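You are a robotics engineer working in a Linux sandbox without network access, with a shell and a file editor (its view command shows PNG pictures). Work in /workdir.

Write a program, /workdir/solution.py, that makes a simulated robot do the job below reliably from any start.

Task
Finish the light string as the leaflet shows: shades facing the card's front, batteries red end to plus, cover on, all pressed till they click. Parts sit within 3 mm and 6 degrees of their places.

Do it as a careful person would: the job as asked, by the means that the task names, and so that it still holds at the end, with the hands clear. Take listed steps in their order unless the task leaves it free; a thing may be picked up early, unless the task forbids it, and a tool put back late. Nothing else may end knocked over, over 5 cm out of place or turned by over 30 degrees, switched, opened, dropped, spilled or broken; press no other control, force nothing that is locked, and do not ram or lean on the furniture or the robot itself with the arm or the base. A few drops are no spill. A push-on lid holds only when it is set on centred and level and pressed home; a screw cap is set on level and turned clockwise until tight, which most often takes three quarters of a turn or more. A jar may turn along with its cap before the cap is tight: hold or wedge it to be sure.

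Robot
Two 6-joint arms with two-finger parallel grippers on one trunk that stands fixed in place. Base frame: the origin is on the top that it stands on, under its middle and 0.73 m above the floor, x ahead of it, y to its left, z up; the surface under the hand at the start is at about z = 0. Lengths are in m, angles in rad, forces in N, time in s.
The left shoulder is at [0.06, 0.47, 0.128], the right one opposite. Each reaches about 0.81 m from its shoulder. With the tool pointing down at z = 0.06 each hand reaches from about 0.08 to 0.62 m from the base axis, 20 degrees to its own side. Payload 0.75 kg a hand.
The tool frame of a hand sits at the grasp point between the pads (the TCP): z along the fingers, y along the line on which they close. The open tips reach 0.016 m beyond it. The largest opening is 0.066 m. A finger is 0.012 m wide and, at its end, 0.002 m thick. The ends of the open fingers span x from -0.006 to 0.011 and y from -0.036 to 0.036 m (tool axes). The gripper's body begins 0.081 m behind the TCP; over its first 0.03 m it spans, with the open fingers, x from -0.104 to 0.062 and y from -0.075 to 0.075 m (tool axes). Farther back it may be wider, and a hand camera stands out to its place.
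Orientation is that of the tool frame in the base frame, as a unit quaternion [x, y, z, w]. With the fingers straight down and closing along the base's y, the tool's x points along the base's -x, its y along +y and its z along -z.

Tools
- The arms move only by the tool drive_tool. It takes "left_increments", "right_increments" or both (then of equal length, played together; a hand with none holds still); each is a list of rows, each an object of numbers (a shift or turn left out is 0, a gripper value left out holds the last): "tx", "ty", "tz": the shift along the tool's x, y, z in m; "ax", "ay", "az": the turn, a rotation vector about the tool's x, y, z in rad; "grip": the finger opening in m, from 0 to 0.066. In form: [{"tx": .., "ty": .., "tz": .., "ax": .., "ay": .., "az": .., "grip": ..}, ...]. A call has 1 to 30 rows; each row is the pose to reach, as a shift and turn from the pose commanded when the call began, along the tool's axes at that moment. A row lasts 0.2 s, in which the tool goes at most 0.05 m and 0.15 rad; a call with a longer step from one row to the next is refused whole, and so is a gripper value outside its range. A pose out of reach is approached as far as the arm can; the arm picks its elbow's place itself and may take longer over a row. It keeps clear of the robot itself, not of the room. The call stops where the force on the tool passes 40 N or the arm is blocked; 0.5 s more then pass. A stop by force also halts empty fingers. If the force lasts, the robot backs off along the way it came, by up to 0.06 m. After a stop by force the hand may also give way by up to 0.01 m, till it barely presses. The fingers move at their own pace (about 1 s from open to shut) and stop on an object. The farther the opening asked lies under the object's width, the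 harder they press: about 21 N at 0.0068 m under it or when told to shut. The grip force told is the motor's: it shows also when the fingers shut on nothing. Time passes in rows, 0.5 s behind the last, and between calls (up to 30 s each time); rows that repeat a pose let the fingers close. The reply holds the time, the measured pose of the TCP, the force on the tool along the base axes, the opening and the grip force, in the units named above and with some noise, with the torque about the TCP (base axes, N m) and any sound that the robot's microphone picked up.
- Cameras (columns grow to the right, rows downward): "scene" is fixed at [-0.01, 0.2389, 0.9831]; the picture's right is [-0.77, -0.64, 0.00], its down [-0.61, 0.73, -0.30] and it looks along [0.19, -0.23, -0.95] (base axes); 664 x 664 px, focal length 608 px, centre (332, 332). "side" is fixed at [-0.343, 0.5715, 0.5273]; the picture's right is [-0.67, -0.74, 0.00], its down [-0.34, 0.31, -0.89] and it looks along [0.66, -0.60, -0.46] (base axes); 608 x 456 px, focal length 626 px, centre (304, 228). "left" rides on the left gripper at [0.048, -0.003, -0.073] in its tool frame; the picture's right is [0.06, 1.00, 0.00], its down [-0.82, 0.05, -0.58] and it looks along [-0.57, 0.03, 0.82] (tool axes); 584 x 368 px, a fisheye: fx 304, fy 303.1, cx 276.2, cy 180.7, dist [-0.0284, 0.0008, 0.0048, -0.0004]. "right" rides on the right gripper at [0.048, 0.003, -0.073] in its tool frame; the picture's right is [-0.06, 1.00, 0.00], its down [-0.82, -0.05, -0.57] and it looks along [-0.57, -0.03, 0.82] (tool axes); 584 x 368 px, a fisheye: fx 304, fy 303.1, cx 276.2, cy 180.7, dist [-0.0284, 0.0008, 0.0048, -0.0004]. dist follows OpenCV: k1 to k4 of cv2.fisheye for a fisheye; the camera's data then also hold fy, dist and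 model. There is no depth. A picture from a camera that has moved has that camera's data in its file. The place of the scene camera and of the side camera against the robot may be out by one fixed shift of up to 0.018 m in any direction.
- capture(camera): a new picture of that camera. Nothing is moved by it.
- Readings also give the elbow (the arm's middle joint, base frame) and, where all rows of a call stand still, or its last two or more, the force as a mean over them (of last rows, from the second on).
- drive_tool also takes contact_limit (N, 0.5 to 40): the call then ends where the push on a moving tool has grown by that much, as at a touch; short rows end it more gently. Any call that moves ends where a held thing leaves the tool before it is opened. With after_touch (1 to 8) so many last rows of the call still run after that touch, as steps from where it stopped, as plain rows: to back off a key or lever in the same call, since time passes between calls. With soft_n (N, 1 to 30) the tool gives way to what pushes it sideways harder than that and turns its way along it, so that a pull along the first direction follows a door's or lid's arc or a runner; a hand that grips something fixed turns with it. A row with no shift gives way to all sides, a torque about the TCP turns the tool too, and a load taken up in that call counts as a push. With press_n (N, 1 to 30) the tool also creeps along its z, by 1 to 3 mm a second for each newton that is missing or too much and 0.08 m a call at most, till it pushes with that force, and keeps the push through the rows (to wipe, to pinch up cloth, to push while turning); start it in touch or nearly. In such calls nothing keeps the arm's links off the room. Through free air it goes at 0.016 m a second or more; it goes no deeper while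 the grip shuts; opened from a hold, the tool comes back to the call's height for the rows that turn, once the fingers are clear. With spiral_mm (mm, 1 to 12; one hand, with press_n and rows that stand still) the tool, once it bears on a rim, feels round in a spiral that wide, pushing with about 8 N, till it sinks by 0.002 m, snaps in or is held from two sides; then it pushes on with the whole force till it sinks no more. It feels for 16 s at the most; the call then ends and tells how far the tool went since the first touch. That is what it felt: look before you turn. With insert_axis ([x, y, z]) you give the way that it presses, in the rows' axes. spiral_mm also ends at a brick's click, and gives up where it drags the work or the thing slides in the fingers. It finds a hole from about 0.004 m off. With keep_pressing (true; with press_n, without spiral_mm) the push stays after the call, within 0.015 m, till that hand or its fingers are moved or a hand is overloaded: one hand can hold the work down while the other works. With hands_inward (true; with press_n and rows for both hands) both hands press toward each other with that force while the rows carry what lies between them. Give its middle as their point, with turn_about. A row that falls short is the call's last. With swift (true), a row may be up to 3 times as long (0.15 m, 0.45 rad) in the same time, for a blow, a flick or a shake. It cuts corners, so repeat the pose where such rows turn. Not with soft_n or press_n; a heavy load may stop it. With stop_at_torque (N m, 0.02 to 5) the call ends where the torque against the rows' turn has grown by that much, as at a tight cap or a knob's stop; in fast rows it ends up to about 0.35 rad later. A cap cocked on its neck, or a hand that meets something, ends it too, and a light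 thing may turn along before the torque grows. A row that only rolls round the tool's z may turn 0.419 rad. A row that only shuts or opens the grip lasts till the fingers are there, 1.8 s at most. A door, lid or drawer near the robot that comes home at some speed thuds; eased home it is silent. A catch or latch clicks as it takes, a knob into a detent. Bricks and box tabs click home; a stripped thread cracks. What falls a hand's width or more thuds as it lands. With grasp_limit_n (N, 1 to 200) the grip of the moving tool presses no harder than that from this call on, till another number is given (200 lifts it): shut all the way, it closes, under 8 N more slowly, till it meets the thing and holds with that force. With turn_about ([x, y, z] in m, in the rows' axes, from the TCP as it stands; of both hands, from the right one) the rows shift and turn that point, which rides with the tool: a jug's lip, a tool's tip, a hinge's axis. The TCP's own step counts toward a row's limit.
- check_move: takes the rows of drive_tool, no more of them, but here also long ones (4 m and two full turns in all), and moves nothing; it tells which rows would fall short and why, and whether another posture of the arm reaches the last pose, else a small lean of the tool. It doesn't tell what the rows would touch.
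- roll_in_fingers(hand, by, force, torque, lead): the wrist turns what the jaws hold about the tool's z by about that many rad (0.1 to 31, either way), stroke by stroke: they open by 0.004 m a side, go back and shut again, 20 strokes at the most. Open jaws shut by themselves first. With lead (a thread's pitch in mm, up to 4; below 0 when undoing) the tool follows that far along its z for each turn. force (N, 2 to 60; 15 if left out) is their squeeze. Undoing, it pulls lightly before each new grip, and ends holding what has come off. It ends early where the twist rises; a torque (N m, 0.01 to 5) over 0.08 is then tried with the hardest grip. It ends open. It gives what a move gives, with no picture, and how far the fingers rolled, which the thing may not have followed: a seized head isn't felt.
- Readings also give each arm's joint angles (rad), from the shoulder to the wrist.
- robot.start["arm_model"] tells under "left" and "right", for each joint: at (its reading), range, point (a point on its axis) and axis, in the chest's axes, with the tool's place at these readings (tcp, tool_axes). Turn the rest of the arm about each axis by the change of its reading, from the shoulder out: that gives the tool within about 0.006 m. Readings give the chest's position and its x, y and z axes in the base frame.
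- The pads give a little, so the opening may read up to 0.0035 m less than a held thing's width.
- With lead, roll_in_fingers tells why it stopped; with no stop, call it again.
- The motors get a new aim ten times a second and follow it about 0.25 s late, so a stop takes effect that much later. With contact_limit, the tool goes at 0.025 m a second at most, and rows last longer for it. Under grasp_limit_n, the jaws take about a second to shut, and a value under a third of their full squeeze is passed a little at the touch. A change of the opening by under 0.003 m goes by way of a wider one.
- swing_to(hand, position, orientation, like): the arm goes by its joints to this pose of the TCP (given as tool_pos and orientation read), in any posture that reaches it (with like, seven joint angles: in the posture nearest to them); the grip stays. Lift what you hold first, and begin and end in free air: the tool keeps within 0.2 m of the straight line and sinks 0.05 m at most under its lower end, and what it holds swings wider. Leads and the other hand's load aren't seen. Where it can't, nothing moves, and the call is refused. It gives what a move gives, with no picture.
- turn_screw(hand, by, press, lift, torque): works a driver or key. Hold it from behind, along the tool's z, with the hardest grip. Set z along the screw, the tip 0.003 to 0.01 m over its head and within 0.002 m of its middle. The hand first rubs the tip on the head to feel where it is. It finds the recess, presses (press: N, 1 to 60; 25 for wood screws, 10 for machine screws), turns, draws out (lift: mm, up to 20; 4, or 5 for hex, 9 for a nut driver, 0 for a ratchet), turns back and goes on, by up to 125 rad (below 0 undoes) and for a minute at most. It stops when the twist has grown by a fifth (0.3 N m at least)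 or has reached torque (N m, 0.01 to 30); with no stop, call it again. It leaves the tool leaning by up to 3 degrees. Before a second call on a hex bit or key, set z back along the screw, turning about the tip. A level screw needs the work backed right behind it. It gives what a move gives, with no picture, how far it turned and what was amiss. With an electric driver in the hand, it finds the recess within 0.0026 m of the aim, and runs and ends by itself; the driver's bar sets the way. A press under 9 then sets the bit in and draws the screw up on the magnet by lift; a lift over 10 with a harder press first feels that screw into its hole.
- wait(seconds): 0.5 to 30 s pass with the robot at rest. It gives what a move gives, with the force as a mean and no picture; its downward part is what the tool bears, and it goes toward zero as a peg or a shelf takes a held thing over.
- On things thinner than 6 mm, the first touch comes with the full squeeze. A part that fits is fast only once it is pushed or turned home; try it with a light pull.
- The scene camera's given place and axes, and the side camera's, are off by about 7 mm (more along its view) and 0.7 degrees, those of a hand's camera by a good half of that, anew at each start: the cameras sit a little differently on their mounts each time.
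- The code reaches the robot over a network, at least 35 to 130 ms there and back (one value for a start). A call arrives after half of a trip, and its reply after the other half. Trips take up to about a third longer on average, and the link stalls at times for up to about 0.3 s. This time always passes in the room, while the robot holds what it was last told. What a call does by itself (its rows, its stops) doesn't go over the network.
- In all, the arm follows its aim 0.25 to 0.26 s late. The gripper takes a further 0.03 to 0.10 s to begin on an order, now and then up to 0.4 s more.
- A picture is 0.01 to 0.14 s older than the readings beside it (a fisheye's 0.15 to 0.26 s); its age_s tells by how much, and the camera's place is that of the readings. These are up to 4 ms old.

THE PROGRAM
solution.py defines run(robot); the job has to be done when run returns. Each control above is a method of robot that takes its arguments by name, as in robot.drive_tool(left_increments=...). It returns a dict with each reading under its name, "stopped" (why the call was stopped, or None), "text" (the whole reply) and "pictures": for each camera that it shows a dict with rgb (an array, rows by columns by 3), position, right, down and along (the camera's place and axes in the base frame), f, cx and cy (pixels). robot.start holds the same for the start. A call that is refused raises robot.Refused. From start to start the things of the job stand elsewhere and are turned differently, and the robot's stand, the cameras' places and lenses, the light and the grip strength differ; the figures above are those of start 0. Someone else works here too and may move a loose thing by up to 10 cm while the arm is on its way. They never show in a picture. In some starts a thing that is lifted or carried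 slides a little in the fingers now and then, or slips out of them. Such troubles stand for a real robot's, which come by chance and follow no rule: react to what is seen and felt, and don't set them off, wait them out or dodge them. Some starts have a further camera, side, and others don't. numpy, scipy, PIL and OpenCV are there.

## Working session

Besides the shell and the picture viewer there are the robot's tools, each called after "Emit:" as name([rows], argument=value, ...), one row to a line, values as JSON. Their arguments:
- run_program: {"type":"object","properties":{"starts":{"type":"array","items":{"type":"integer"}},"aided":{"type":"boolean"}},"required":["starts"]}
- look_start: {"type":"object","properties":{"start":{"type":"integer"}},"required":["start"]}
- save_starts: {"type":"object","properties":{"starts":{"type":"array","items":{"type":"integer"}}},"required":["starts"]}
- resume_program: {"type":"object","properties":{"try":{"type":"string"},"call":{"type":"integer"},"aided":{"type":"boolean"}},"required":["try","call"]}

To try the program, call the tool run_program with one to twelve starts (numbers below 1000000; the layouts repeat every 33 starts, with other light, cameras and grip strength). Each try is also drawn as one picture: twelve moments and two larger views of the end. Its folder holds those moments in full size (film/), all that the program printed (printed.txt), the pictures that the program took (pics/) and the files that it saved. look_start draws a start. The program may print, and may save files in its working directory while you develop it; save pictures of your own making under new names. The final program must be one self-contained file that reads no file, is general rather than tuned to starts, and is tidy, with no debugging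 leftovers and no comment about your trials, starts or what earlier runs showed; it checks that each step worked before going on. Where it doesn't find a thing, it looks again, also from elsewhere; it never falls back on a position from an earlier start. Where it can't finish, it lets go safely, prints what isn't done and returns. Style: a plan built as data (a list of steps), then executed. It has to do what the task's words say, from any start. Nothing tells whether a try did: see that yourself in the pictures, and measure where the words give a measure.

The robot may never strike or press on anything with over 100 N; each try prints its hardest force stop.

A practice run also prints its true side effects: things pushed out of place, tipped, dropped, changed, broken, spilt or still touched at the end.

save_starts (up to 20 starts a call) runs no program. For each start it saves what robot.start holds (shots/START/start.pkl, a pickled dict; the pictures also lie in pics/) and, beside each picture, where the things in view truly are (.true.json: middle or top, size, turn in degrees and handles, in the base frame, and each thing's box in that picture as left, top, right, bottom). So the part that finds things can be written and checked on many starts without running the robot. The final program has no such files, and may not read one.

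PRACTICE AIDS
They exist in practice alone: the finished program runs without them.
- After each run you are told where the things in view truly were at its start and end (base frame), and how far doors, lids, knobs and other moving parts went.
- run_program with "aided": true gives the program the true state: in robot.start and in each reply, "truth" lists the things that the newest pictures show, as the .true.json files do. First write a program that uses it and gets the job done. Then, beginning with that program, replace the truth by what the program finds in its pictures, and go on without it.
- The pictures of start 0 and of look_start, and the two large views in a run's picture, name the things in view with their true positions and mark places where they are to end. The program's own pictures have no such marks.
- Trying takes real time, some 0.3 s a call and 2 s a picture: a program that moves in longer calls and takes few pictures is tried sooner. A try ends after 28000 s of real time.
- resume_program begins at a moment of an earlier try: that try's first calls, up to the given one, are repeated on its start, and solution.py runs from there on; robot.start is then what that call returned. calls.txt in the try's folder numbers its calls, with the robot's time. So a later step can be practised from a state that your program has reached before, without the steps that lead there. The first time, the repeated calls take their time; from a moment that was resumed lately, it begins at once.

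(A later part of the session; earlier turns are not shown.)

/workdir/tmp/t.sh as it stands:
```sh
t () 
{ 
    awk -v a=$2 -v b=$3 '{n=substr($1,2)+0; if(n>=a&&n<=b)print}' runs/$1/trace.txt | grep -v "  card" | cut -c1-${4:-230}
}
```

```bash
cd /workdir; for s in 2028 2029 2025 2044; do echo == $s; grep -E "DISPLACE|CARD SHIFTS|lift|##" runs/031_start$s/trace.txt | cut -c1-220; done; cat src/dev.py
```

```text
== 2028
[27] ## done: find the card and the parts
[93] ## done: fit a pumpkin on bulb 1
[147] ## done: fit a cauldron on bulb 6
[150] CARD SHIFTS [-0.1 -0.5  0.  -0.1 -0.5  0. ]
[150] ## done: see that the card lies in its holder
[165] DISPLACE 0 [ 0.2 -5.5  0. ]
[166]   lift [0. 0. 7.] went [0.  0.6 9.1] F [ 0.3  0.5 -3.7]
[174]   lift [0.  0.  1.1] went [0.  0.7 0.9] F [-0.6 -2.1 -2.6]
[177] ## done: displace
[180] CARD SHIFTS [ 0.5 -5.6  0.   3.9 -8.   0. ]
[203]   lift [-4.8  9.8 -0. ] went [-5.2  9.7  0.1] F [ 0.2 -0.5  0.7]
[207] CARD SHIFTS [ 0.6 -1.3  0.   1.4 -3.   0. ]
[223]   lift [-2.2  4.9 -0. ] went [-3.5  3.5 -1. ] F [ 0.1 -1.2 -0.6]
[227] CARD SHIFTS [ 0.4 -0.2  0.  -0.2  0.   0. ]
[227] ## done: see that the card lies in its holder
[241] DISPLACE 1 [-3.9 -4.7  0. ]
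[242]   lift [0. 0. 7.] went [ 0.1 -0.4  5. ] F [ 2.6  6.4 -4.5]
[250]   lift [0.  0.  1.1] went [ 0.2 -1.1  3.7] F [11.  25.9 -0.3]
[253] ## done: displace
[256] ## see that the card lies in its holder: the card is not in view
[276] ## see that the card lies in its holder: the card is not in view
[296] ## NOT DONE: see that the card lies in its holder
[296] ## NOT DONE: displace
[296] ## NOT DONE: see that the card lies in its holder
[296] ## NOT DONE: displace
[296] ## NOT DONE: see that the card lies in its holder
[296] ## NOT DONE: displace
[296] ## NOT DONE: see that the card lies in its holder
[296] ## NOT DONE: displace
[296] ## NOT DONE: see that the card lies in its holder
== 2029
[17] ## done: find the card and the parts
[77] ## done: fit a pumpkin on bulb 1
[133] ## fit a cauldron on bulb 6: the left hand does not reach [ 0.3 -0.1  0.1]
[154] ## done: fit a cauldron on bulb 6
[157] CARD SHIFTS [ 0.1 -0.6  0.  11.7 -3.8  0. ]
[177]   lift [-11.4   3.7  -0. ] went [-8.3  3.4  0.3] F [ 0.5 -1.5  2.8]
[181] CARD SHIFTS [-0.2 -0.2  0.   5.8 -2.1  0. ]
[199]   lift [-7.6  2.8 -0. ] went [-6.8  0.6 -0.2] F [ 0.5 -1.1  3.5]
[203] CARD SHIFTS [-0.4 -0.2  0.   1.8 -1.3  0. ]
[203] ## done: see that the card lies in its holder
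[217] DISPLACE 0 [3.7 2.9 0. ]
[218]   lift [0. 0. 7.] went [ 0.5  1.5 10.7] F [ 3.1 -3.2 -3.6]
[221]   lift [0.  0.  1.1] went [ 0.5 -0.8  0.4] F [ 0.3  1.  -4.4]
[224] ## done: displace
[227] CARD SHIFTS [6.6 2.5 0.  9.4 0.1 0. ]
[253]   lift [-11.4  -0.1  -0. ] went [-9.1 -0.4 -0.3] F [1.4 1.  3.8]
[257] CARD SHIFTS [ 5.2  0.1  0.   4.2 -0.8  0. ]
[273]   lift [-7.2 -0.1 -0. ] went [-8.4  0.1  0.6] F [-0.8 -0.7  0.7]
[277] CARD SHIFTS [ 4.3  0.4  0.   4.2 -0.7  0. ]
[302]   lift [-6.3 -0.6 -0. ] went [-5.8  0.2 -0.5] F [0.2 0.1 1.4]
[306] CARD SHIFTS [ 1.1  1.   0.   3.6 -0.7  0. ]
[333]   lift [-5.5  1.1 -0. ] went [-4.3 -0.8  0.3] F [ 0.7 -2.   2.9]
[334] ## see that the card lies in its holder: the card does not lie in its holder
[355] CARD SHIFTS [ 0.8  0.2  0.   0.8 -0.8  0. ]
[355] ## done: see that the card lies in its holder
[372] DISPLACE 1 [3.2 0.9 0. ]
[373]   lift [0. 0. 7.] went [0.4 1.  5.7] F [ 2.2  5.8 -2.5]
[376]   lift [0.  0.  1.1] went [-0.2  0.1  0.4] F [ 1.2  3.5 -3.8]
[379] ## done: displace
[382] CARD SHIFTS [7.5 1.5 0.  3.3 0.8 0. ]
[405]   lift [-9.5 -1.9 -0. ] went [-9.1 -2.  -0.1] F [-0.4  0.8  1.6]
[409] CARD SHIFTS [5.5 0.5 0.  2.9 0.1 0. ]
[429]   lift [-7.4 -0.7 -0. ] went [-8.5 -0.5 -0.2] F [0.5 1.4 1. ]
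[433] CARD SHIFTS [ 1.1  0.6  0.   2.3 -0.8  0. ]
[456]   lift [-4.2  1.5 -0. ] went [-0.5  0.1  0.1] F [ 3.3 -0.3  6.3]
[460] CARD SHIFTS [ 1.   0.6  0.   1.7 -0.6  0. ]
[460] ## done: see that the card lies in its holder
[470] DISPLACE 0 [-0.8 -3.2  0. ]
[471]   lift [0. 0. 7.] went [-1.2  1.3  6. ] F [ 1.7 -2.4 -4. ]
[474]   lift [0.  0.  1.1] went [ 0.5 -0.4  0.5] F [ 0.9  0.1 -4.4]
[477] ## done: displace
[480] CARD SHIFTS [ 0.2 -4.2  0.   1.  -4.9  0. ]
[501]   lift [-1.4  6.8 -0. ] went [-0.1  6.7 -0.6] F [-0.1 -0.7  1.2]
[505] CARD SHIFTS [ 0.5 -0.4  0.   0.4 -0.3  0. ]
[505] ## done: see that the card lies in its holder
[519] DISPLACE 1 [ 2.3 -5.   0. ]
[520]   lift [0. 0. 7.] went [0.  0.1 5.9] F [ 2.5  5.3 -3.9]
[523]   lift [0.  0.  1.1] went [ 1.5  0.7 13.9] F [ 2.6  4.7 -2.9]
[526] ## done: displace
[529] CARD SHIFTS [ 3.2 -4.3  0.   3.1 -6.   0. ]
[546]   lift [-4.   7.8 -0. ] went [-2.5  7.6  0. ] F [ 0.8 -1.2  3.5]
[550] CARD SHIFTS [ 3.8 -1.3  0.   2.1 -2.5  0. ]
[574]   lift [-5.7  1.9 -0. ] went [-5.8  1.7 -0.8] F [-0.4  0.4  0.6]
[578] CARD SHIFTS [ 0.6 -2.1  0.   1.6 -2.9  0. ]
[599]   lift [-2.5  4.7 -0. ] went [-0.5  4.7 -0.5] F [-0.5 -0.4  2.4]
[603] CARD SHIFTS [ 1.1 -0.1  0.   1.  -1.   0. ]
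[603] ## done: see that the card lies in its holder
[615] DISPLACE 0 [-1.9  4.2  0. ]
[616]   lift [0. 0. 7.] went [ 0.3 -0.3 10.3] F [ 1.7 -2.6 -4.5]
[622]   lift [0.  0.  1.1] went [-0.2  0.6  5.8] F [ 1.4 -1.9 -3.8]
[625] ## done: displace
[628] CARD SHIFTS [-2.3  5.6  0.  -1.5  3.7  0. ]
[650]   lift [ 3.1 -7.4 -0. ] went [ 2.2 -7.8  0.3] F [ 0.6 -0.7  1.5]
[654] CARD SHIFTS [-1.5  0.5  0.  -1.3 -0.1  0. ]
[654] ## done: see that the card lies in its holder
[666] DISPLACE 1 [ 0.7 -5.8  0. ]
[667]   lift [0. 0. 7.] went [ 0.6 -0.9 15.5] F [ 1.7  3.9 -3.4]
[675]   lift [0.  0.  1.1] went [ 0.8  1.6 12.2] F [ 3.   4.9 -3. ]
[678] ## done: displace
[681] CARD SHIFTS [-0.3 -5.   0.   1.3 -7.2  0. ]
[696]   lift [-1.6  9.1 -0. ] went [-2.9  9.7 -1.3] F [-0.6 -0.9  0.3]
[700] CARD SHIFTS [ 0.5 -0.4  0.  -0.1 -0.2  0. ]
[700] ## done: see that the card lies in its holder
== 2025
[17] ## done: find the card and the parts
[69] ## done: fit a pumpkin on bulb 1
[125] ## done: fit a cauldron on bulb 6
[128] CARD SHIFTS [-0.8 -0.2  0.  -0.5 -0.1  0. ]
[128] ## done: see that the card lies in its holder
[134] DISPLACE 0 [ 2.9 -0.9  0. ]
[135]   lift [0. 0. 7.] went [-0.2 -0.2  7.1] F [ 1.5 -3.3 -1.9]
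[143]   lift [0.  0.  1.1] went [0.  0.2 0. ] F [-7.   5.  -3.1]
[146] ## done: displace
[149] CARD SHIFTS [ 0.7 -0.5  0.   0.1 -0.2  0. ]
[149] ## done: see that the card lies in its holder
[160] DISPLACE 1 [3.2 5.8 0. ]
[161]   lift [0. 0. 7.] went [ 0.7  1.8 18.1] F [ 3.5  6.5 -3. ]
[164]   lift [0.  0.  1.1] went [0.6 1.1 1.2] F [ 2.5  4.4 -3.2]
[167] ## done: displace
[170] CARD SHIFTS [7.6 8.4 0.  6.5 6.2 0. ]
[190]   lift [-8.  -8.9 -0. ] went [-6.2 -6.7  0.1] F [0.4 2.1 8.8]
[194] CARD SHIFTS [2.3 3.7 0.  4.9 0.3 0. ]
[218]   lift [-6.9 -0.5 -0. ] went [-2.6  0.  -0.1] F [3.1 0.6 6.1]
[222] CARD SHIFTS [ 1.6  1.7  0.   2.3 -0.7  0. ]
[241]   lift [-4.2  1.3 -0. ] went [-0.7  0.2  0.1] F [ 2.3 -0.1  6.5]
[245] CARD SHIFTS [ 1.5  1.7  0.   1.6 -0.7  0. ]
[245] ## done: see that the card lies in its holder
[254] DISPLACE 0 [-4.3 -2.9  0. ]
[255]   lift [0. 0. 7.] went [-0.3  0.5  6.8] F [ 2.  -5.1 -4. ]
[263]   lift [0.  0.  1.1] went [-2.1 -1.4  2.3] F [6.8 5.8 0.2]
[264] ## displace: the left hand has run into something
[299] DISPLACE 0 [0.7 4.5 0. ]
[300]   lift [0. 0. 7.] went [-0.2 -0.2  7.2] F [ 1.2 -3.2 -1.8]
[304]   lift [0.  0.  1.1] went [-0.6 -0.   0.4] F [ 1.  -2.3 -2.2]
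[307] ## done: displace
[310] CARD SHIFTS [-0.1  0.9  0.   0.   0.5  0. ]
[310] ## done: see that the card lies in its holder
[323] DISPLACE 1 [-4.   1.5  0. ]
[324]   lift [0. 0. 7.] went [ 0.5  1.6 14.5] F [ 2.3  5.7 -3.2]
[332]   lift [0.  0.  1.1] went [0.3 0.7 6.4] F [-0.1 -1.9 -3.7]
[335] ## done: displace
[338] CARD SHIFTS [-2.5  2.5  0.   1.  -0.3  0. ]
[364]   lift [ 4.  -3.9 -0. ] went [ 5.2 -3.8  0. ] F [ 0.2 -1.   1.6]
[368] CARD SHIFTS [-0.2 -0.3  0.  -0.3  0.1  0. ]
[368] ## done: see that the card lies in its holder
[381] DISPLACE 0 [ 4.1 -0.6  0. ]
[382]   lift [0. 0. 7.] went [-0.5 -0.   9.9] F [ 0.9 -1.1 -2.9]
[384]   lift [0.  0.  1.1] went [ 0.5 -0.3  2. ] F [-0.9 -0.5 -3.1]
[387] ## done: displace
[390] CARD SHIFTS [ 0.6 -0.5  0.  -0.2 -0.1  0. ]
[390] ## done: see that the card lies in its holder
[400] DISPLACE 1 [-5.5 -0.8  0. ]
[401]   lift [0. 0. 7.] went [ 0.2  0.9 15.4] F [ 1.9  4.6 -2.9]
[405]   lift [0.  0.  1.1] went [-0.2 -0.2  0.5] F [ 2.9  4.7 -3.8]
[408] ## done: displace
[411] CARD SHIFTS [-1.8  3.2  0.  -4.   1.7  0. ]
[431]   lift [ 5.9 -2.5 -0. ] went [ 3.2 -0.6  0. ] F [-2.   0.8  6.3]
[435] CARD SHIFTS [-1.6  2.8  0.  -1.5  0.8  0. ]
[460]   lift [ 2.6 -4.5 -0. ] went [ 0.4 -1.8 -0.1] F [-1.3  3.5 12.3]
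[464] CARD SHIFTS [-2.3  0.1  0.  -1.4 -0.4  0. ]
[464] ## done: see that the card lies in its holder
== 2044
[17] ## done: find the card and the parts
[74] ## done: fit a pumpkin on bulb 1
[132] ## done: fit a cauldron on bulb 6
[135] CARD SHIFTS [ 0.3 -0.7  0.   0.4 -0.6  0. ]
[135] ## done: see that the card lies in its holder
[147] DISPLACE 0 [-3.6  1.8  0. ]
[148]   lift [0. 0. 7.] went [-0.3  0.3  6.8] F [ 2.2 -4.7 -3. ]
[150]   lift [0.  0.  1.1] went [ 0.4 -0.5  6. ] F [ 1.5 -0.9 -3.7]
[153] ## done: displace
[156] CARD SHIFTS [-1.3  4.   0.  -3.5  1.1  0. ]
[174]   lift [ 1.9 -5.9 -0. ] went [ 2.2 -6.2 -0. ] F [ 1.  -2.   1.6]
[178] CARD SHIFTS [-2.2  1.4  0.  -3.  -0.4 -0. ]
[194]   lift [5.  0.7 0. ] went [0.5 0.1 0.1] F [-3.8 -1.9  9. ]
[198] CARD SHIFTS [-2.7  0.8  0.  -2.4 -0.6  0. ]
[219]   lift [ 4.6 -1.3 -0. ] went [ 1.  -0.6  0.2] F [-2.9  1.6  9.2]
[223] CARD SHIFTS [-1.9  0.3  0.  -2.  -0.9  0. ]
[223] ## done: see that the card lies in its holder
[235] DISPLACE 1 [2.2 4.9 0. ]
[236]   lift [0. 0. 7.] went [ 0.8  1.7 16.2] F [ 2.   6.  -2.9]
[239]   lift [0.  0.  1.1] went [-0.3  0.3  0.9] F [ 0.6  1.4 -3.8]
[242] ## done: displace
[245] CARD SHIFTS [ 5.9  8.1  0.  -0.2  6.3  0. ]
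[261]   lift [-7.1 -9.7 -0. ] went [-4.5 -8.6 -0. ] F [3.2 0.1 5.1]
[265] CARD SHIFTS [ 2.4  3.   0.  -1.   0.8  0. ]
[289]   lift [-3.7 -4.5 -0. ] went [-3.1 -5.4 -0.5] F [0.5 0.5 1. ]
[293] CARD SHIFTS [-0.1  0.2  0.  -0.7  0.3  0. ]
[293] ## done: see that the card lies in its holder
[307] DISPLACE 0 [3.1 2.4 0. ]
[308]   lift [0. 0. 7.] went [-0.1  1.  10.1] F [ 2.7 -2.  -2.9]
[312]   lift [0.  0.  1.1] went [ 1.1 -2.   1. ] F [ 0.4 -1.1 -3.8]
[315] ## done: displace
[318] CARD SHIFTS [8.6 3.7 0.  5.3 0.8 0. ]
[336]   lift [-10.4  -4.5  -0. ] went [-10.4  -3.3  -0.4] F [ 1.6 -1.1  1.8]
[340] CARD SHIFTS [ 4.   1.7  0.   3.  -0.1  0. ]
[359]   lift [-5.8 -2.6 -0. ] went [-6.4 -1.7 -0.4] F [ 0.3 -1.2  1.8]
[363] CARD SHIFTS [ 2.8  1.6  0.   3.  -0.6  0. ]
[390]   lift [-4.5 -2.6 -0. ] went [-2.2 -0.7  0.2] F [2.3 1.2 4.3]
[394] CARD SHIFTS [-0.1  0.2  0.   5.2 -1.8  0. ]
[416]   lift [-7.1  2.5 -0. ] went [-6.1  2.2  0.1] F [-0.9 -0.7  1.8]
[417] ## see that the card lies in its holder: the card does not lie in its holder
[438] CARD SHIFTS [-0.2  0.   0.   0.   0.2  0. ]
[438] ## done: see that the card lies in its holder
[447] DISPLACE 1 [-4.2 -3.9  0. ]
[448]   lift [0. 0. 7.] went [ 0.4 -0.6  3.9] F [ 3.3  7.7 -4.7]
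[456]   lift [0.  0.  1.1] went [-0.5 -0.4  3.2] F [11.8 20.5  0. ]
[459] ## done: displace
[462] ## see that the card lies in its holder: the card is not in view
[482] ## see that the card lies in its holder: the card is not in view
[502] ## NOT DONE: see that the card lies in its holder
[502] ## NOT DONE: displace
[502] ## NOT DONE: see that the card lies in its holder
[502] ## NOT DONE: displace
[502] ## NOT DONE: see that the card lies in its holder


# ======== dev harness
import pickle as _pk, traceback as _tb, time as _time, sys as _sys
np.set_printoptions(suppress=True, linewidth=170, precision=1)
class Rec:
    def __init__(s, robot):
        s._r=robot; s.start=robot.start; s.Refused=robot.Refused; s.log=[('start',{},robot.start)]; s.notes=[]; s.lines=[]
    def say(s,*a):
        s.lines.append(f'[{len(s.log)-1}] '+' '.join(map(str,a)))
    def __getattr__(s,k):
        def f(**kw):
            r=getattr(s._r,k)(**kw); s.log.append((k,kw,r))
            if k!='capture' and k!='check_move':
                ex=[x for x in r['text'].split('\n') if not x.startswith(('left_','right_','chest','clock','left joints','right joints','stops so far','head pan'))]
                if ex: s.say('   ',ex)
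            return r
        return f
    def save(s):
        for k,kw,r in s.log:
            for p in r.get('pictures',{}).values():
                if isinstance(p.get('rgb'),np.ndarray): p['png']=cv2.imencode('.png',p.pop('rgb'))[1]
        _pk.dump((s.log,s.notes),open('log.pkl','wb'))
        open('trace.txt','w').write('\n'.join(s.lines)+'\n')
_R=None
def _P(p): return (p.R.copy(),p.p.copy())
def _s(p): return f'{p.p*1000} yaw {np.degrees(wrap(p.yaw)):.1f}'+(f' TILT {np.degrees(p.tilt):.0f}' if p.tilt>.05 else '')
def _hook(owner,name,after=None,before=None):
    g=globals(); f=g[name] if owner is None else getattr(owner,name)
    def w(*a,**k):
        c=before(*a,**k) if before else None
        r=f(*a,**k)
        if after: after(c,r,*a,**k)
        return r
    if owner is None: g[name]=w
    else: setattr(owner,name,w)
def _caller(): return _sys._getframe(3).f_code.co_name.replace('<genexpr>','locate')
def _look(c,v,arm):
    v.call=len(_R.log)-1; v.arm=arm.name
_hook(Arm,'look',_look)
def _fo(c,r,view,kind,guess,*a):
    if _caller()=='fit_fallen': return
    _R.notes.append(dict(t='fit',call=getattr(view,'call',None),arm=getattr(view,'arm',None),kind=kind.name,cam=_P(view.pose),guess=_P(guess),pose=_P(r[0]),share=r[1],by=_caller(),clear=np.packbits(view.clear>0)))
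    if _caller() not in ('measure_load','locate'): _R.say('   fit',_caller(),kind.name,'share %.2f'%r[1],'moved',r[0].minus(guess)*1000,'at',r[0].p*1000)
def _nf(): return len(_R.notes)
def _shares(c): return [n['share'] for n in _R.notes[c:] if n['t']=='fit'] or [0]
_hook(Job,'measure_load',lambda c,r,job,arm,v:_R.say('   load',arm.load.kind.name,'n',len(_shares(c[0])),'share %.2f'%max(_shares(c[0])),'moved',arm.load.pose.minus(c[1])*1000,'at',arm.load.pose.p*1000),lambda job,arm,v:(_nf(),arm.load.pose))
_hook(Job,'locate',lambda c,r,job,v,part:_R.say('   locate',r,part.kind.name,'share %.2f'%max(_shares(c[0])),'moved',part.pose.minus(c[1])[2:]*1000,'at',_s(part.pose)),lambda job,v,part:(_nf(),part.pose))
_hook(None,'fit_outline',_fo)
def _ff(c,r,view,kind,pose):
    _R.notes.append(dict(t='face',call=getattr(view,'call',None),arm=getattr(view,'arm',None),kind=kind.name,cam=_P(view.pose),pose=_P(r[0]),shown=r[1],clear=np.packbits(view.clear>0)))
    _R.say('   face shown %.2f'%r[1],'turn %.1f'%np.degrees(rotvec(pose.R.T@r[0].R)[2]),'yaw %.1f'%np.degrees(wrap(r[0].yaw)))
_hook(None,'find_face',_ff)
def _tc(c,r,view,card,*a):
    _R.notes.append(dict(t='card',call=getattr(view,'call',len(_R.log)-1),arm=getattr(view,'arm',None),cam=_P(r[0]),prior=_P(view.pose),card=_P(card),count=r[1],info=r[2]))
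    _R.say('   card',r[1],r[0].minus(view.pose)*1000)
_hook(None,'track_card',_tc)
_hook(None,'match_leaflet',lambda c,r,*a:_R.say('leaflet',_s(r[0]),'%.2f'%r[1]))
_hook(Arm,'find_fingers',lambda c,r,arm,v:_R.say('fingers',arm.name,r,arm.lens.minus(arm.nominal)*1000))
_hook(Room,'take_stock',lambda c,r,room,*a:_R.say('stock',(a[1][:2]*1000).round(),' '.join(f'{p.kind.name[:3]}{p.score:.2f}@{p.pose.p[0]*1000:.0f},{p.pose.p[1]*1000:.0f}' for p in room.loose)))
_hook(Room,'find_twine',lambda c,r,room,v,m,h:_R.say('twine',r,room.fixtures[-1][0].p*1000 if r else m*1000))
def _low_b(arm,goal,*a,**k): return len(_R.log)
def _low(c,r,arm,goal,*a,**k):
    rows=[x[2] for x in _R.log[c:]]
    _R.say('  lower',any('snap' in x['text'] for x in rows),'left %.1f'%(r*1000),'miss',(goal@[0,0,TIP_Z]-arm.true()@[0,0,TIP_Z])*1000,'z',np.array([x[arm.name+'_tool_pos'][2] for x in rows])[-9:]*1000,'Fz',np.array([x[arm.name+'_force'][2] for x in rows]))
_hook(Arm,'lower',_low,_low_b)
_hook(Job,'card_shifts',lambda c,r,job:_R.say('CARD SHIFTS',r.ravel()*1000))
_hook(Arm,'budge',lambda c,r,arm,h:_R.say('  lift',h*1000,'went',(arm.true()@[0,0,.025]-c)*1000,'F',arm.force),lambda arm,h:arm.true()@[0,0,.025])
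_hook(Arm,'roll',lambda c,r,arm,a:_R.say('  roll %.1f'%np.degrees(a),'went',arm.true().minus(c)*1000),lambda arm,a:arm.true())
_hook(Arm,'grip',lambda c,r,arm,w:_R.say('  grip',w,'->',arm.width,'tool',arm.true().p*1000,'Fz',arm.force[2]))
_hook(Job,'let_go',lambda c,r,*a,**k:_R.say('  let go',_s(c.pose)),lambda job,arm,*a:arm.load)
for _n in ('study','pick','set_down','set_on','press','adjust','search','give_up','recover','unblock','withdraw'):
    if hasattr(Job,_n): _hook(Job,_n,before=(lambda n:lambda job,*a,**k:_R.say(n.upper(),*[x.name if hasattr(x,'name') else x.kind.name+' '+_s(x.pose) if isinstance(x,Part) else _s(x) if isinstance(x,Pose) else np.degrees(x) if isinstance(x,list) else '' for x in a]))(_n))
_hook(Job,'inspect',lambda c,r,*a:_R.say('INSPECT',r*1000))
_run=run
_print=print
def print(*a):
    _R.say('##',*a)
    if not str(a[0]).startswith('done'): _print(f'[{len(_R.log)-1}]',*a)
def run(robot):
    global _R
    _R=Rec(robot); t=_time.process_time()
    try: _run(_R)
    except Exception: _print(_tb.format_exc()[-1500:])
    finally:
        _print('calls',len(_R.log),'pics',sum(k=='capture' for k,_,_ in _R.log),'cpu %.0f'%(_time.process_time()-t)); _R.save()
```

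View /workdir/runs/031_start2028/film.png

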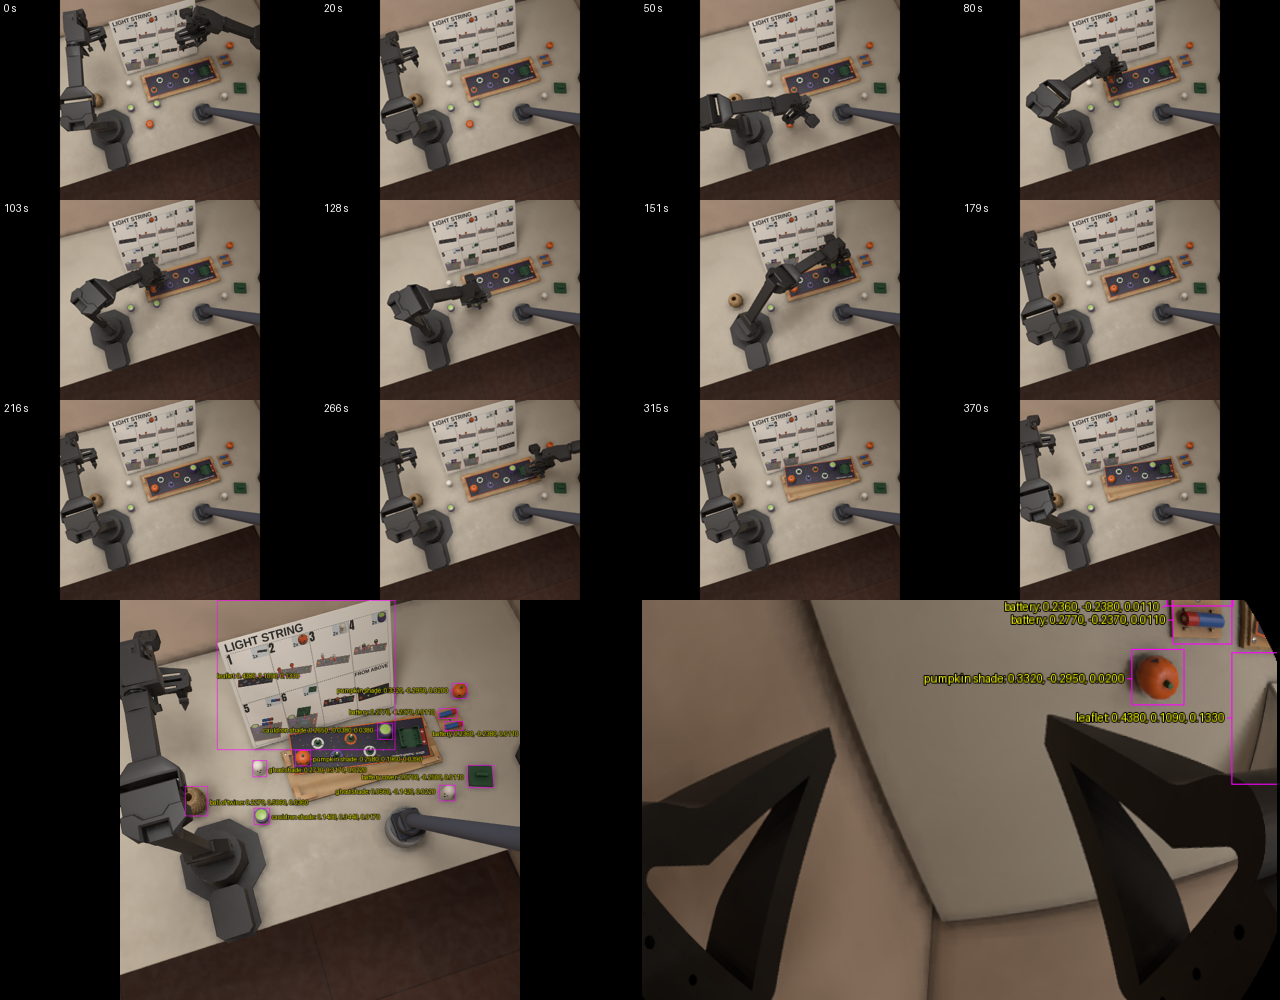

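```bash
cd /workdir; . tmp/t.sh; t 031_start2029 105 205 200
```

```text
[107]    load cauldron n 1 share 0.91 moved [ 0.7  0.  -0.2 -0.  -0.   0. ] at [ 1.7  0.1 24.8]
[131]     ['heard: snap']
[132]   lower True left 0.1 miss [-0.2  0.3 -0.1] z [52.6 50.8 49.4 47.6 44.1 42.9 41.4 40.4 40.4] Fz [-0.6  0.7  1.9  1.   0.8  1.8  1.4  1.4  1.5  1.4  1.1  1.8  1.6  1.9  1.7  2.5  6.3  3. ]
[133]   grip 0.0501 -> 0.0503 tool [312.6 -50.8  39. ] Fz 1.0
[133] ## fit a cauldron on bulb 6: the left hand does not reach [ 0.3 -0.1  0.1]
[133] RECOVER
[134] WITHDRAW left
[154]    fit inspect cauldron share 0.92 moved [-6.9 12.9  7.6 -0.7 -0.1  0.2] at [311.  -50.8  16.2]
[154] INSPECT [ 0.   0.   0.  -0.7 -0.1  0.2]
[154] ## done: fit a cauldron on bulb 6
[157] CARD SHIFTS [ 0.1 -0.6  0.  11.7 -3.8  0. ]
[157] PRESS right    
[176]   lower False left -0.6 miss [-0.5 -0.5  0.6] z [43.6 42.9 39.2 37.8 37.2 33.9 33.8 33.7 33.7] Fz [ 1.2  0.3  1.4  0.3  1.3  1.7  1.8  5.8 10.4  7.5]
[177]   lift [-11.4   3.7  -0. ] went [-8.3  3.4  0.3] F [ 0.5 -1.5  2.8]
[181] CARD SHIFTS [-0.2 -0.2  0.   5.8 -2.1  0. ]
[181] PRESS right    
[198]   lower False left -0.5 miss [-0.4 -0.5  0.4] z [41.8 40.4 38.6 36.6 34.3 33.7 33.7 33.7 33.7] Fz [ 1.5  2.5  1.2  1.2  2.1  1.5  1.8  1.5  6.5  7.3 11.7  7.2]
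[199]   lift [-7.6  2.8 -0. ] went [-6.8  0.6 -0.2] F [ 0.5 -1.1  3.5]
[203] CARD SHIFTS [-0.4 -0.2  0.   1.8 -1.3  0. ]
[203] ## done: see that the card lies in its holder
```

```bash
cd /workdir; cat src/d_arm.py; cat src/h_plan.py
```

```text
# ---------------------------------------------------------------- the arms

JOINTS = [0, 1, 3, 4, 5, 6]
PLAY = np.array([4.0, 1.3, 7.5, 2.4, 1.3, 3.8]) * 1e-3  # rad by which a joint's friction holds it behind its aim
PLAY_PER_REACH = np.array([0, 0.023, 0, 0, 0, 0])  # and more of that for each metre from the shoulder
ERROR_SIZES = np.array([0.008, 0.008, 0.008, 0.025, 0.025, 0.04]  # the joints' zeros
                       + [0.006] * 2  # sag of shoulder and elbow
                       + [0.006, 0.006, 0.02] + [0.02, 0.02, 0.006]  # turn and shift of the arm's foot
                       + [0.008] * 2 + [0.0015] * 2)  # tilt and shift of the fingers on the wrist
OPEN = 0.066
TOUCH, BUMP = 4.5, 15.0  # N upward on the tool: at a touch, and where it has run into something
PAD_X, TIP_Z = 0.0032, 0.0168  # the middle of the fingertips in the tool frame
FINGER_TIP = np.array([[0.0081, 0.0, TIP_Z], [-0.0016, 0.0, TIP_Z], [0.0081, 0.0021, TIP_Z]])
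FINGER_EDGES = (  # start, direction, outward side, stretch and count for the outline's straight edges
    (FINGER_TIP[0], [-1, 0, 0], [0, 0, 1], (0.0012, 0.0085), 6),
    (FINGER_TIP[1], [-0.168, 0, -1], [-1, 0, 0], (0.002, 0.045), 14),
    (FINGER_TIP[2], [0.238, 0.305, -1], [0, 1, 0.3], (0.002, 0.020), 14))


def finger_edges(width):
    points, tangents, outward = [], [], []
    for mirror in ([1, -1, 1], [1, 1, 1]):
        for start, way, out, stretch, count in FINGER_EDGES:
            points.append((start + [0, width / 2, 0] + np.linspace(*stretch, count)[:, None] * way) * mirror)
            tangents.append(np.tile(np.multiply(way, mirror), (count, 1)))
            outward.append(np.tile(np.multiply(out, mirror), (count, 1)))
    return np.vstack(points), np.vstack(tangents), np.vstack(outward)


class Arm:
    """One arm: its kinematics, its aim, and the estimate of where it truly is for what it reads."""

    def __init__(self, robot, name):
        self.robot, self.name = robot, name
        self.model = robot.start["arm_model"][name]
        self.chest = np.array(robot.start["chest position"])
        self.shoulder = self.chest + self.model["point"][1]
        self.sense = self.model["axis"][0][2]
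        self.limits = np.array(self.model["range"])[JOINTS]
        self.clicks = 0  # the catches heard to take, less those heard to let go
        self.leeway = 0.004  # how far inside its reach the hand works
        self.note(robot.start)
        self.aim, self.bias = self.q.copy(), np.zeros(6)
        self.camera = Camera(robot, name)
        self.lens = self.nominal = self.read.inv() @ self.camera.first.given
        self.errors, self.sightings = np.zeros(len(ERROR_SIZES)), []
        self.load = None  # the part in the fingers, with its pose in the tool frame

    # kinematics of the readings

    def chain(self, q):
        """The tool's pose for these joint readings, and the joints' axes and places."""
        moved, axes, places = Pose(np.eye(3), self.chest), [], []
        for j, angle in zip(JOINTS, q):
            axis, point = unit(np.array(self.model["axis"][j])), np.array(self.model["point"][j])
            axes.append(moved.R @ axis)
            places.append(moved @ point)
            R = turn(axis * (angle - self.model["at"][j]))
            moved = moved @ Pose(R, point - R @ point)
        u, _, vt = np.linalg.svd(np.array(self.model["tool_axes"]).T)
        return moved @ Pose(u @ vt, np.array(self.model["tcp"])), np.array(axes), np.array(places)

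    def jacobian(self, q):
        pose, axes, places = self.chain(q)
        return pose, np.vstack([axes.T, np.cross(axes, pose.p - places).T])

    def solve(self, pose, q=None):
        """Joint readings for a read pose with the elbow up, or None if it is out of reach."""
        if q is None:
            bearing = heading(pose.p - self.shoulder)
            q = np.array([self.sense * bearing, 0.0, 1.6, 0.0, 1.5, self.sense * wrap(bearing - pose.yaw)])
        for _ in range(30):
            now, J = self.jacobian(q)
            miss = pose.minus(now)
            if abs(miss).max() < 1e-6:
                return q
            step = np.linalg.solve(J.T @ J + 1e-6 * np.eye(6), J.T @ miss)
            q = q + step / max(1, abs(step).max() / 0.4)
        return None

    def note(self, reply):
        self.read = Pose(Rotation.from_quat(reply[self.name + "_orientation"]).as_matrix(),
                         np.array(reply[self.name + "_tool_pos"]))
        rough = np.array(reply[self.name + "_joint angles"])[JOINTS]
        exact = self.solve(self.read, rough)
        self.q = rough if exact is None else exact
        self.width = reply[self.name + "_gripper_width"]
        self.force = np.array(reply[self.name + "_force"])
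        heard = " ".join(line for line in reply["text"].splitlines() if line.startswith("heard"))
        self.clicks += heard.count("snap") + heard.count("click") - heard.count("pop")

    # from readings to the truth

    def error_terms(self, q):
        """The true tool's turn and shift for each unit of the errors listed in ERROR_SIZES."""
        pose, J = self.jacobian(q)
        sag = J[:, 1:3] * J[5, 1:3] / 0.3
        base = np.eye(6)
        base[3:, :3] = np.cross(np.eye(3), pose.p - self.shoulder).T
        return np.hstack([J, sag, base, np.kron(np.eye(2), pose.R[:, :2])])

    def true(self, read=None, q=None):
        read, q = (self.read, self.q) if read is None else (read, q)
        return read.nudged(self.error_terms(q) @ self.errors)

    @property
    def foot(self):
        """Where the arm stands on the table."""
        return (self.shoulder + self.errors[11:14]) * [1, 1, 0]

    def strained(self, q):
        """Whether the wrist is close over the arm's own foot, or the arm is swung far back or nearly stretched."""
        wrist = self.true(self.chain(q)[0], q) @ [0, 0, -0.12]
        return np.linalg.norm((wrist - self.foot)[:2]) < 0.125 or abs(q[0]) > 2.0 or q[2] < 0.55

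    def joints_for(self, pose):
        """The joint readings at which the tool truly is at this pose, or None."""
        q = self.solve(pose)
        for _ in range(2):
            if q is not None:
                off = self.error_terms(q) @ self.errors
                q = self.solve(Pose(turn(-off[:3]) @ pose.R, pose.p - off[3:]), q)
        inside = q is not None and (q > self.limits[:, 0] + 0.03).all() and (q < self.limits[:, 1] - 0.03).all()
        return q if inside else None

    def learn(self, read, q, seen, info):
        """Takes in that the tool was seen at one pose while it read another; nearby sightings count most."""
        self.sightings.append((q, self.error_terms(q), seen.minus(read), np.linalg.inv(info + np.eye(6))))
        normal, right = np.diag(1 / ERROR_SIZES ** 2), np.zeros(len(ERROR_SIZES))
        for age, (then, terms, off, spread) in enumerate(reversed(self.sightings)):
            scatter = np.array([0.003] * 3 + [0.0007] * 3) * (0.3 + min(2 * np.linalg.norm(then - q), 1) + 0.1 * age)
            weight = np.linalg.inv(spread + np.diag(scatter ** 2))
            normal += terms.T @ weight @ terms
            right += terms.T @ weight @ off
        self.errors = np.linalg.solve(normal, right)

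    def find_fingers(self, view):
        """Finds the camera's true place on the hand from the outline of the open fingers."""
        view.clear[:] = 1
        points, tangents, outward = finger_edges(self.width)
        _, n = view.normals(points, tangents, outward, self.nominal)
        shifts = np.stack(np.meshgrid(*[np.arange(-0.014, 0.0141, 0.001)] * 3), -1).reshape(-1, 3)
        u = view.pixels(points - shifts[:, None], self.nominal)
        shade = cv2.GaussianBlur(np.log(brightness(view.rgb) + 15), (0, 0), 1.2)
        contrast = (view.sample(u + 2.5 * n, shade) - view.sample(u - 2.5 * n, shade)).clip(-0.3, 0.7).mean(1)
        lens = self.nominal.shifted(shifts[contrast.argmax()])
        for reach in (5, 3, 2):
            u, n = view.normals(points, tangents, outward, lens)
            found, w = view.edges(u, n, reach, lambda c: -brightness(c), 15)
            lens, e, _ = refine(lens, lambda at: w * ((view.pixels(points, at) - found) * n).sum(1),
                                self.nominal, [0.003] * 3 + [0.01] * 3, reach / 4)
        if (w * (abs(e) < 0.7)).mean() < 0.75:
            return False
        self.lens = lens
        return True

    def finger_mask(self, view):
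        """1 where the picture is clear of the fingers."""
        mask = np.ones(view.rgb.shape[:2], np.uint8)
        s = np.linspace(0, 1, 12)[:, None]
        outline = np.array([FINGER_TIP[1] + [-0.0126, 0, -0.075], FINGER_TIP[1], FINGER_TIP[0], FINGER_TIP[2],
                            FINGER_TIP[2] + [0.0095, 0.0122, -0.04], [0.02, 0.06, -0.03], [-0.03, 0.06, -0.07]])
        outline = np.vstack([a + s * (b - a) for a, b in zip(outline, np.roll(outline, -1, 0))])
        for mirror in ([1, -1, 1], [1, 1, 1]):
            u = view.pixels((outline + [0, self.width / 2, 0]) * mirror, self.lens)
            cv2.fillPoly(mask, [u.round().astype(np.int32)], 0)
        return cv2.erode(mask, np.ones((3, 3), np.uint8)).astype(np.float32)

    def look(self):
        view = self.camera.look()
        view.clear = self.finger_mask(view)
        view.read = view.given @ self.nominal.inv()
        q = self.solve(view.read, self.q)
        view.q = self.q if q is None else q
        view.pose = self.true(view.read, view.q) @ self.lens
        return view

    # motion

    def rows(self, poses, grip=None):
        """Rows that lead through these read poses."""
        back, rows, turned = self.chain(self.aim)[0].inv(), [], np.zeros(3)
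        for pose in poses:
            step = back @ pose
            short = rotvec(step.R)
            turned = min(short, short - 2 * np.pi * unit(short), key=lambda v: np.linalg.norm(v - turned))
            rows.append(dict(zip(("tx", "ty", "tz", "ax", "ay", "az"), map(float, np.r_[step.p, turned]))))
            if grip is not None:
                rows[-1]["grip"] = float(grip)
        return rows

    def permits(self, path):
        """Whether the robot finds the way through these joint readings in reach, and clear of itself."""
        rows = self.rows([self.chain(q + self.bias)[0] for q in path])
        return "fall short" not in self.robot.check_move(**{self.name + "_increments": rows})["text"]

    def drive(self, aims, grip=None, touching=False):
        """Plays joint aims, one a row, and comes to rest; learns in free air how far the joints sag."""
        before, aimed = self.q, self.aim
        rows = self.rows([self.chain(aim)[0] for aim in aims], grip)
        reply = self.robot.drive_tool(**{self.name + "_increments": rows + 2 * rows[-1:]})
        self.note(reply)
        moved = self.q - before
        if reply["stopped"] or "out of reach" in reply["text"]:
            self.aim, self.bias = self.q.copy(), np.zeros(6)
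            self.leeway += 0 if reply["stopped"] else 0.002
            raise Trouble(f"the {self.name} hand was stopped: {reply['stopped'] or 'out of reach'}")
        self.aim = np.array(aims[-1])
        if not touching and self.force[2] > BUMP:
            raise Trouble(f"the {self.name} hand has run into something")
        if not touching and self.force[2] < 1.5 * TOUCH:
            lag, play = self.aim - self.q, self.play(self.q)
            self.bias = np.where(moved * np.sign(self.aim - aimed) > 0.004, lag - play * np.sign(moved),
                                 np.clip(self.bias, lag - 1.5 * play, lag + 1.5 * play))

    def play(self, q):
        return PLAY + PLAY_PER_REACH * np.linalg.norm((self.chain(q)[0].p - self.shoulder)[:2])

    def lead(self, q, start=None):
        """The aim that brings the joints to rest at q, past their friction."""
        way = q - (self.q if start is None else start)
        return q + self.bias + self.play(q) * np.clip(way / 0.001, -1, 1)

    def path(self, start, goal, pace=0.035):
        """Joint readings along a straight line of the tool, which turns the way its wrist allows; or None."""
        a, b = self.chain(start)[0], self.chain(goal)[0]
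        swing = self.sense * ((goal[0] - goal[5]) - (start[0] - start[5]))
        tilt = rotvec(turn(-UP * swing) @ b.R @ a.R.T)
        count = int(np.ceil(max(np.linalg.norm(b.p - a.p) / pace, (abs(swing) + np.linalg.norm(tilt)) / 0.125, 1)))
        path = [start]
        for s in np.arange(1, count + 1) / count:
            q = self.solve(Pose(turn(UP * swing * s) @ turn(tilt * s) @ a.R, a.p + s * (b.p - a.p)), path[-1])
            if q is None or (q < self.limits[:, 0]).any() or (q > self.limits[:, 1]).any():
                return None
            path.append(q)
        return path if abs(path[-1] - goal).max() < 0.1 else None

    def follow(self, path, grip=None):
        for first in range(0, len(path) - 1, 24):
            part = path[first:first + 25]
            self.drive([self.lead(b, a) for a, b in zip(part, part[1:])], grip)

    def go(self, pose, grip=None, pace=0.025, tolerance=None):
        """Moves the true tool straight to a pose; with a tolerance (m), corrects until it rests that near."""
        goal = self.joints_for(pose)
        path = None if goal is None else self.path(self.q, goal, pace)
        if path is None:
            raise Trouble(f"the {self.name} hand does not reach {np.round(pose.p, 3)}")
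        self.follow(path, grip)
        if tolerance:
            self.settle(goal, tolerance)

    def tip_jacobian(self):
        J = self.jacobian(self.q)[1]
        J[3:] += np.cross(J[:3].T, self.read.R[:, 2] * TIP_Z).T
        return J

    def settle(self, goal, tolerance, tries=6):
        """Corrects the fingertips' place, leaving stiff joints alone where the wrist can make up for them."""
        weights = np.array([0.04, 0.04, 0.06, 1, 1, 0.4]) / tolerance
        for _ in range(tries):
            A = self.tip_jacobian() * weights[:, None]
            miss = A @ (goal - self.q)
            if np.linalg.norm(miss) < 1:
                break
            for free in ([4], [3, 4], [3, 4, 5], [0, 3, 4, 5], [0, 1, 3, 4, 5], [0, 2, 3, 4, 5], range(6)):
                step = np.zeros(6)
                step[free] = np.linalg.lstsq(A[:, free], miss, rcond=None)[0]
                if np.linalg.norm(A @ step - miss) < 0.7:
                    break
            self.drive([np.where(step != 0, self.lead(self.q + step), self.aim)])

    def lower(self, goal, force, light=None, step=0.002, beyond=0.035, free=None):
        """Steps down toward a pose, held in line by the wrist, until a click is heard or the push reaches the force.

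        Higher above the goal than light (m), a mere touch ends it. The push counts from the reading free, or else
        from that after the first steps. Then the hand stops pushing, without rising. Returns the height left.
        """
        height = left = self.true().p[2] - goal.p[2]
        origin, start, rest = self.joints_for(goal.shifted(UP * height)), self.q, self.aim
        trim, lag, clicks, astray = np.zeros(6), self.aim - self.q, self.clicks, False
        for count in range(90):
            height -= 0 if astray and count % 3 else step
            if height < -beyond:
                break
            way = self.joints_for(goal.shifted(UP * height)) - origin
            aim = np.where([0, 1, 1, 0, 1, 0], self.lead(start + way, start + way - 1e3 * way), rest + way)
            self.drive([aim + trim], touching=True)
            miss = goal @ [0, 0, TIP_Z] - self.true() @ [0, 0, TIP_Z]
            left, aside = -miss[2], np.linalg.norm(miss[:2])
            if count == 1 and free is None:
                free = self.force[2]
            push = 0 if free is None else self.force[2] - free
            if self.clicks > clicks or push > (TOUCH if light and left > light else force):
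                break
            if push < TOUCH / 3:
                lag = self.aim - self.q
            steering = push < TOUCH and (not light or left > light + 0.003)
            astray = steering and light and aside > 0.001
            if steering and aside > 0.0004:
                trim[3:5] += 0.7 * np.linalg.solve(self.tip_jacobian()[3:5, 3:5], miss[:2])
                trim = trim.clip(-0.03, 0.03)
        self.drive([self.q + lag], touching=True)
        return left

    def nudge(self, step):
        """Turns some joints back, past their friction, while the others stay just as they are held."""
        past = self.aim + 2 * self.play(self.q) * np.sign(step)
        shares = np.linspace(0, 1, 4 + int(abs(step).max() / 0.13))[1:]
        self.drive([past + share * step for share in shares], touching=True)

    def budge(self, shift):
        """Shifts the fingertips a little, either up or level, without the elbow, whose friction throws them aside."""
        joints, step = [1, 4] if shift[2] > 0.001 else [3, 4], np.zeros(6)
        step[joints] = np.linalg.lstsq(self.tip_jacobian()[3:, joints], shift, rcond=None)[0]
        self.nudge(step)

    def roll(self, angle):
        """Turns the hanging hand about the vertical by its last joint alone."""
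        self.nudge(np.eye(6)[5] * -self.sense * angle)

    def ease(self):
        self.drive([self.q + self.bias], touching=True)

    def grip(self, width):
        self.drive([self.aim], width, touching=True)


# ---------------------------------------------------------------- the plan

@dataclass
class Way:
    """How a kind of part is fitted. Heights count from where it sits in the end."""
    survey: tuple  # a shift from there to where the hand's camera sees enough of the card
    aim: tuple  # a shift from there to where it goes in most easily
    hover: float  # the height from which it is lowered step by step
    entered: float  # the height under which it has found its way
    force: float  # the most with which the grip pushes it
    push: float = 0.0  # the most with which the fingertips then press on it, if they do
    opening: float = 0.0  # how far the fingers open as they let go, if there is little room


ONTO_BULB = Way((0.025, 0, 0), (-0.0007, 0, 0), hover=0.030, entered=0.0105, force=14)
INTO_BOX = Way((0, -0.03, 0), (0, -0.0007, 0), hover=0.021, entered=0.008, force=5, push=16, opening=0.022)
ONTO_BOX = Way((0, -0.03, 0), (-0.0005, -0.0005, 0), hover=0.014, entered=0.004, force=8, push=22)

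PLAN = [
    ("find the card and the parts", Job.survey, ()),
    *((f"fit a {kind.name} on bulb {k + 1}", Job.fit, (kind, BULBS[k] + UP * 0.004, ONTO_BULB))
      for first, kind in enumerate((PUMPKIN, GHOST, CAULDRON)) for k in (first, first + 3)),
    ("fit the rear battery", Job.fit, (BATTERY, BOX + [0.015, 0, 0.0025], INTO_BOX)),
    ("fit the front battery", Job.fit, (BATTERY, BOX + [-0.015, 0, 0.0025], INTO_BOX)),
    ("fit the cover", Job.fit, (COVER, BOX + UP * 0.0105, ONTO_BOX)),
    ("see that the card lies in its holder", Job.seat_card, ()),
]
ATTEMPTS = 5


def attempt(job, name, action, arguments=()):
    """Runs one action and tells whether it worked."""
    try:
        action(job, *arguments)
        return True
    except (Trouble, job.robot.Refused, np.linalg.LinAlgError, cv2.error) as trouble:
        print(f"{name}: {trouble}")
        return False


def run(robot):
    job = Job(robot)
    steps = list(PLAN)
    while steps:
        for _ in range(ATTEMPTS):
            if attempt(job, *steps[0]):
                print("done:", steps.pop(0)[0])
                break
            any(attempt(job, "make the hands free", Job.recover) for _ in range(ATTEMPTS))
        else:
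            break
    attempt(job, "take the hands away", Job.stand_clear)
    for name, _, _ in steps:
        print("NOT DONE:", name)
```

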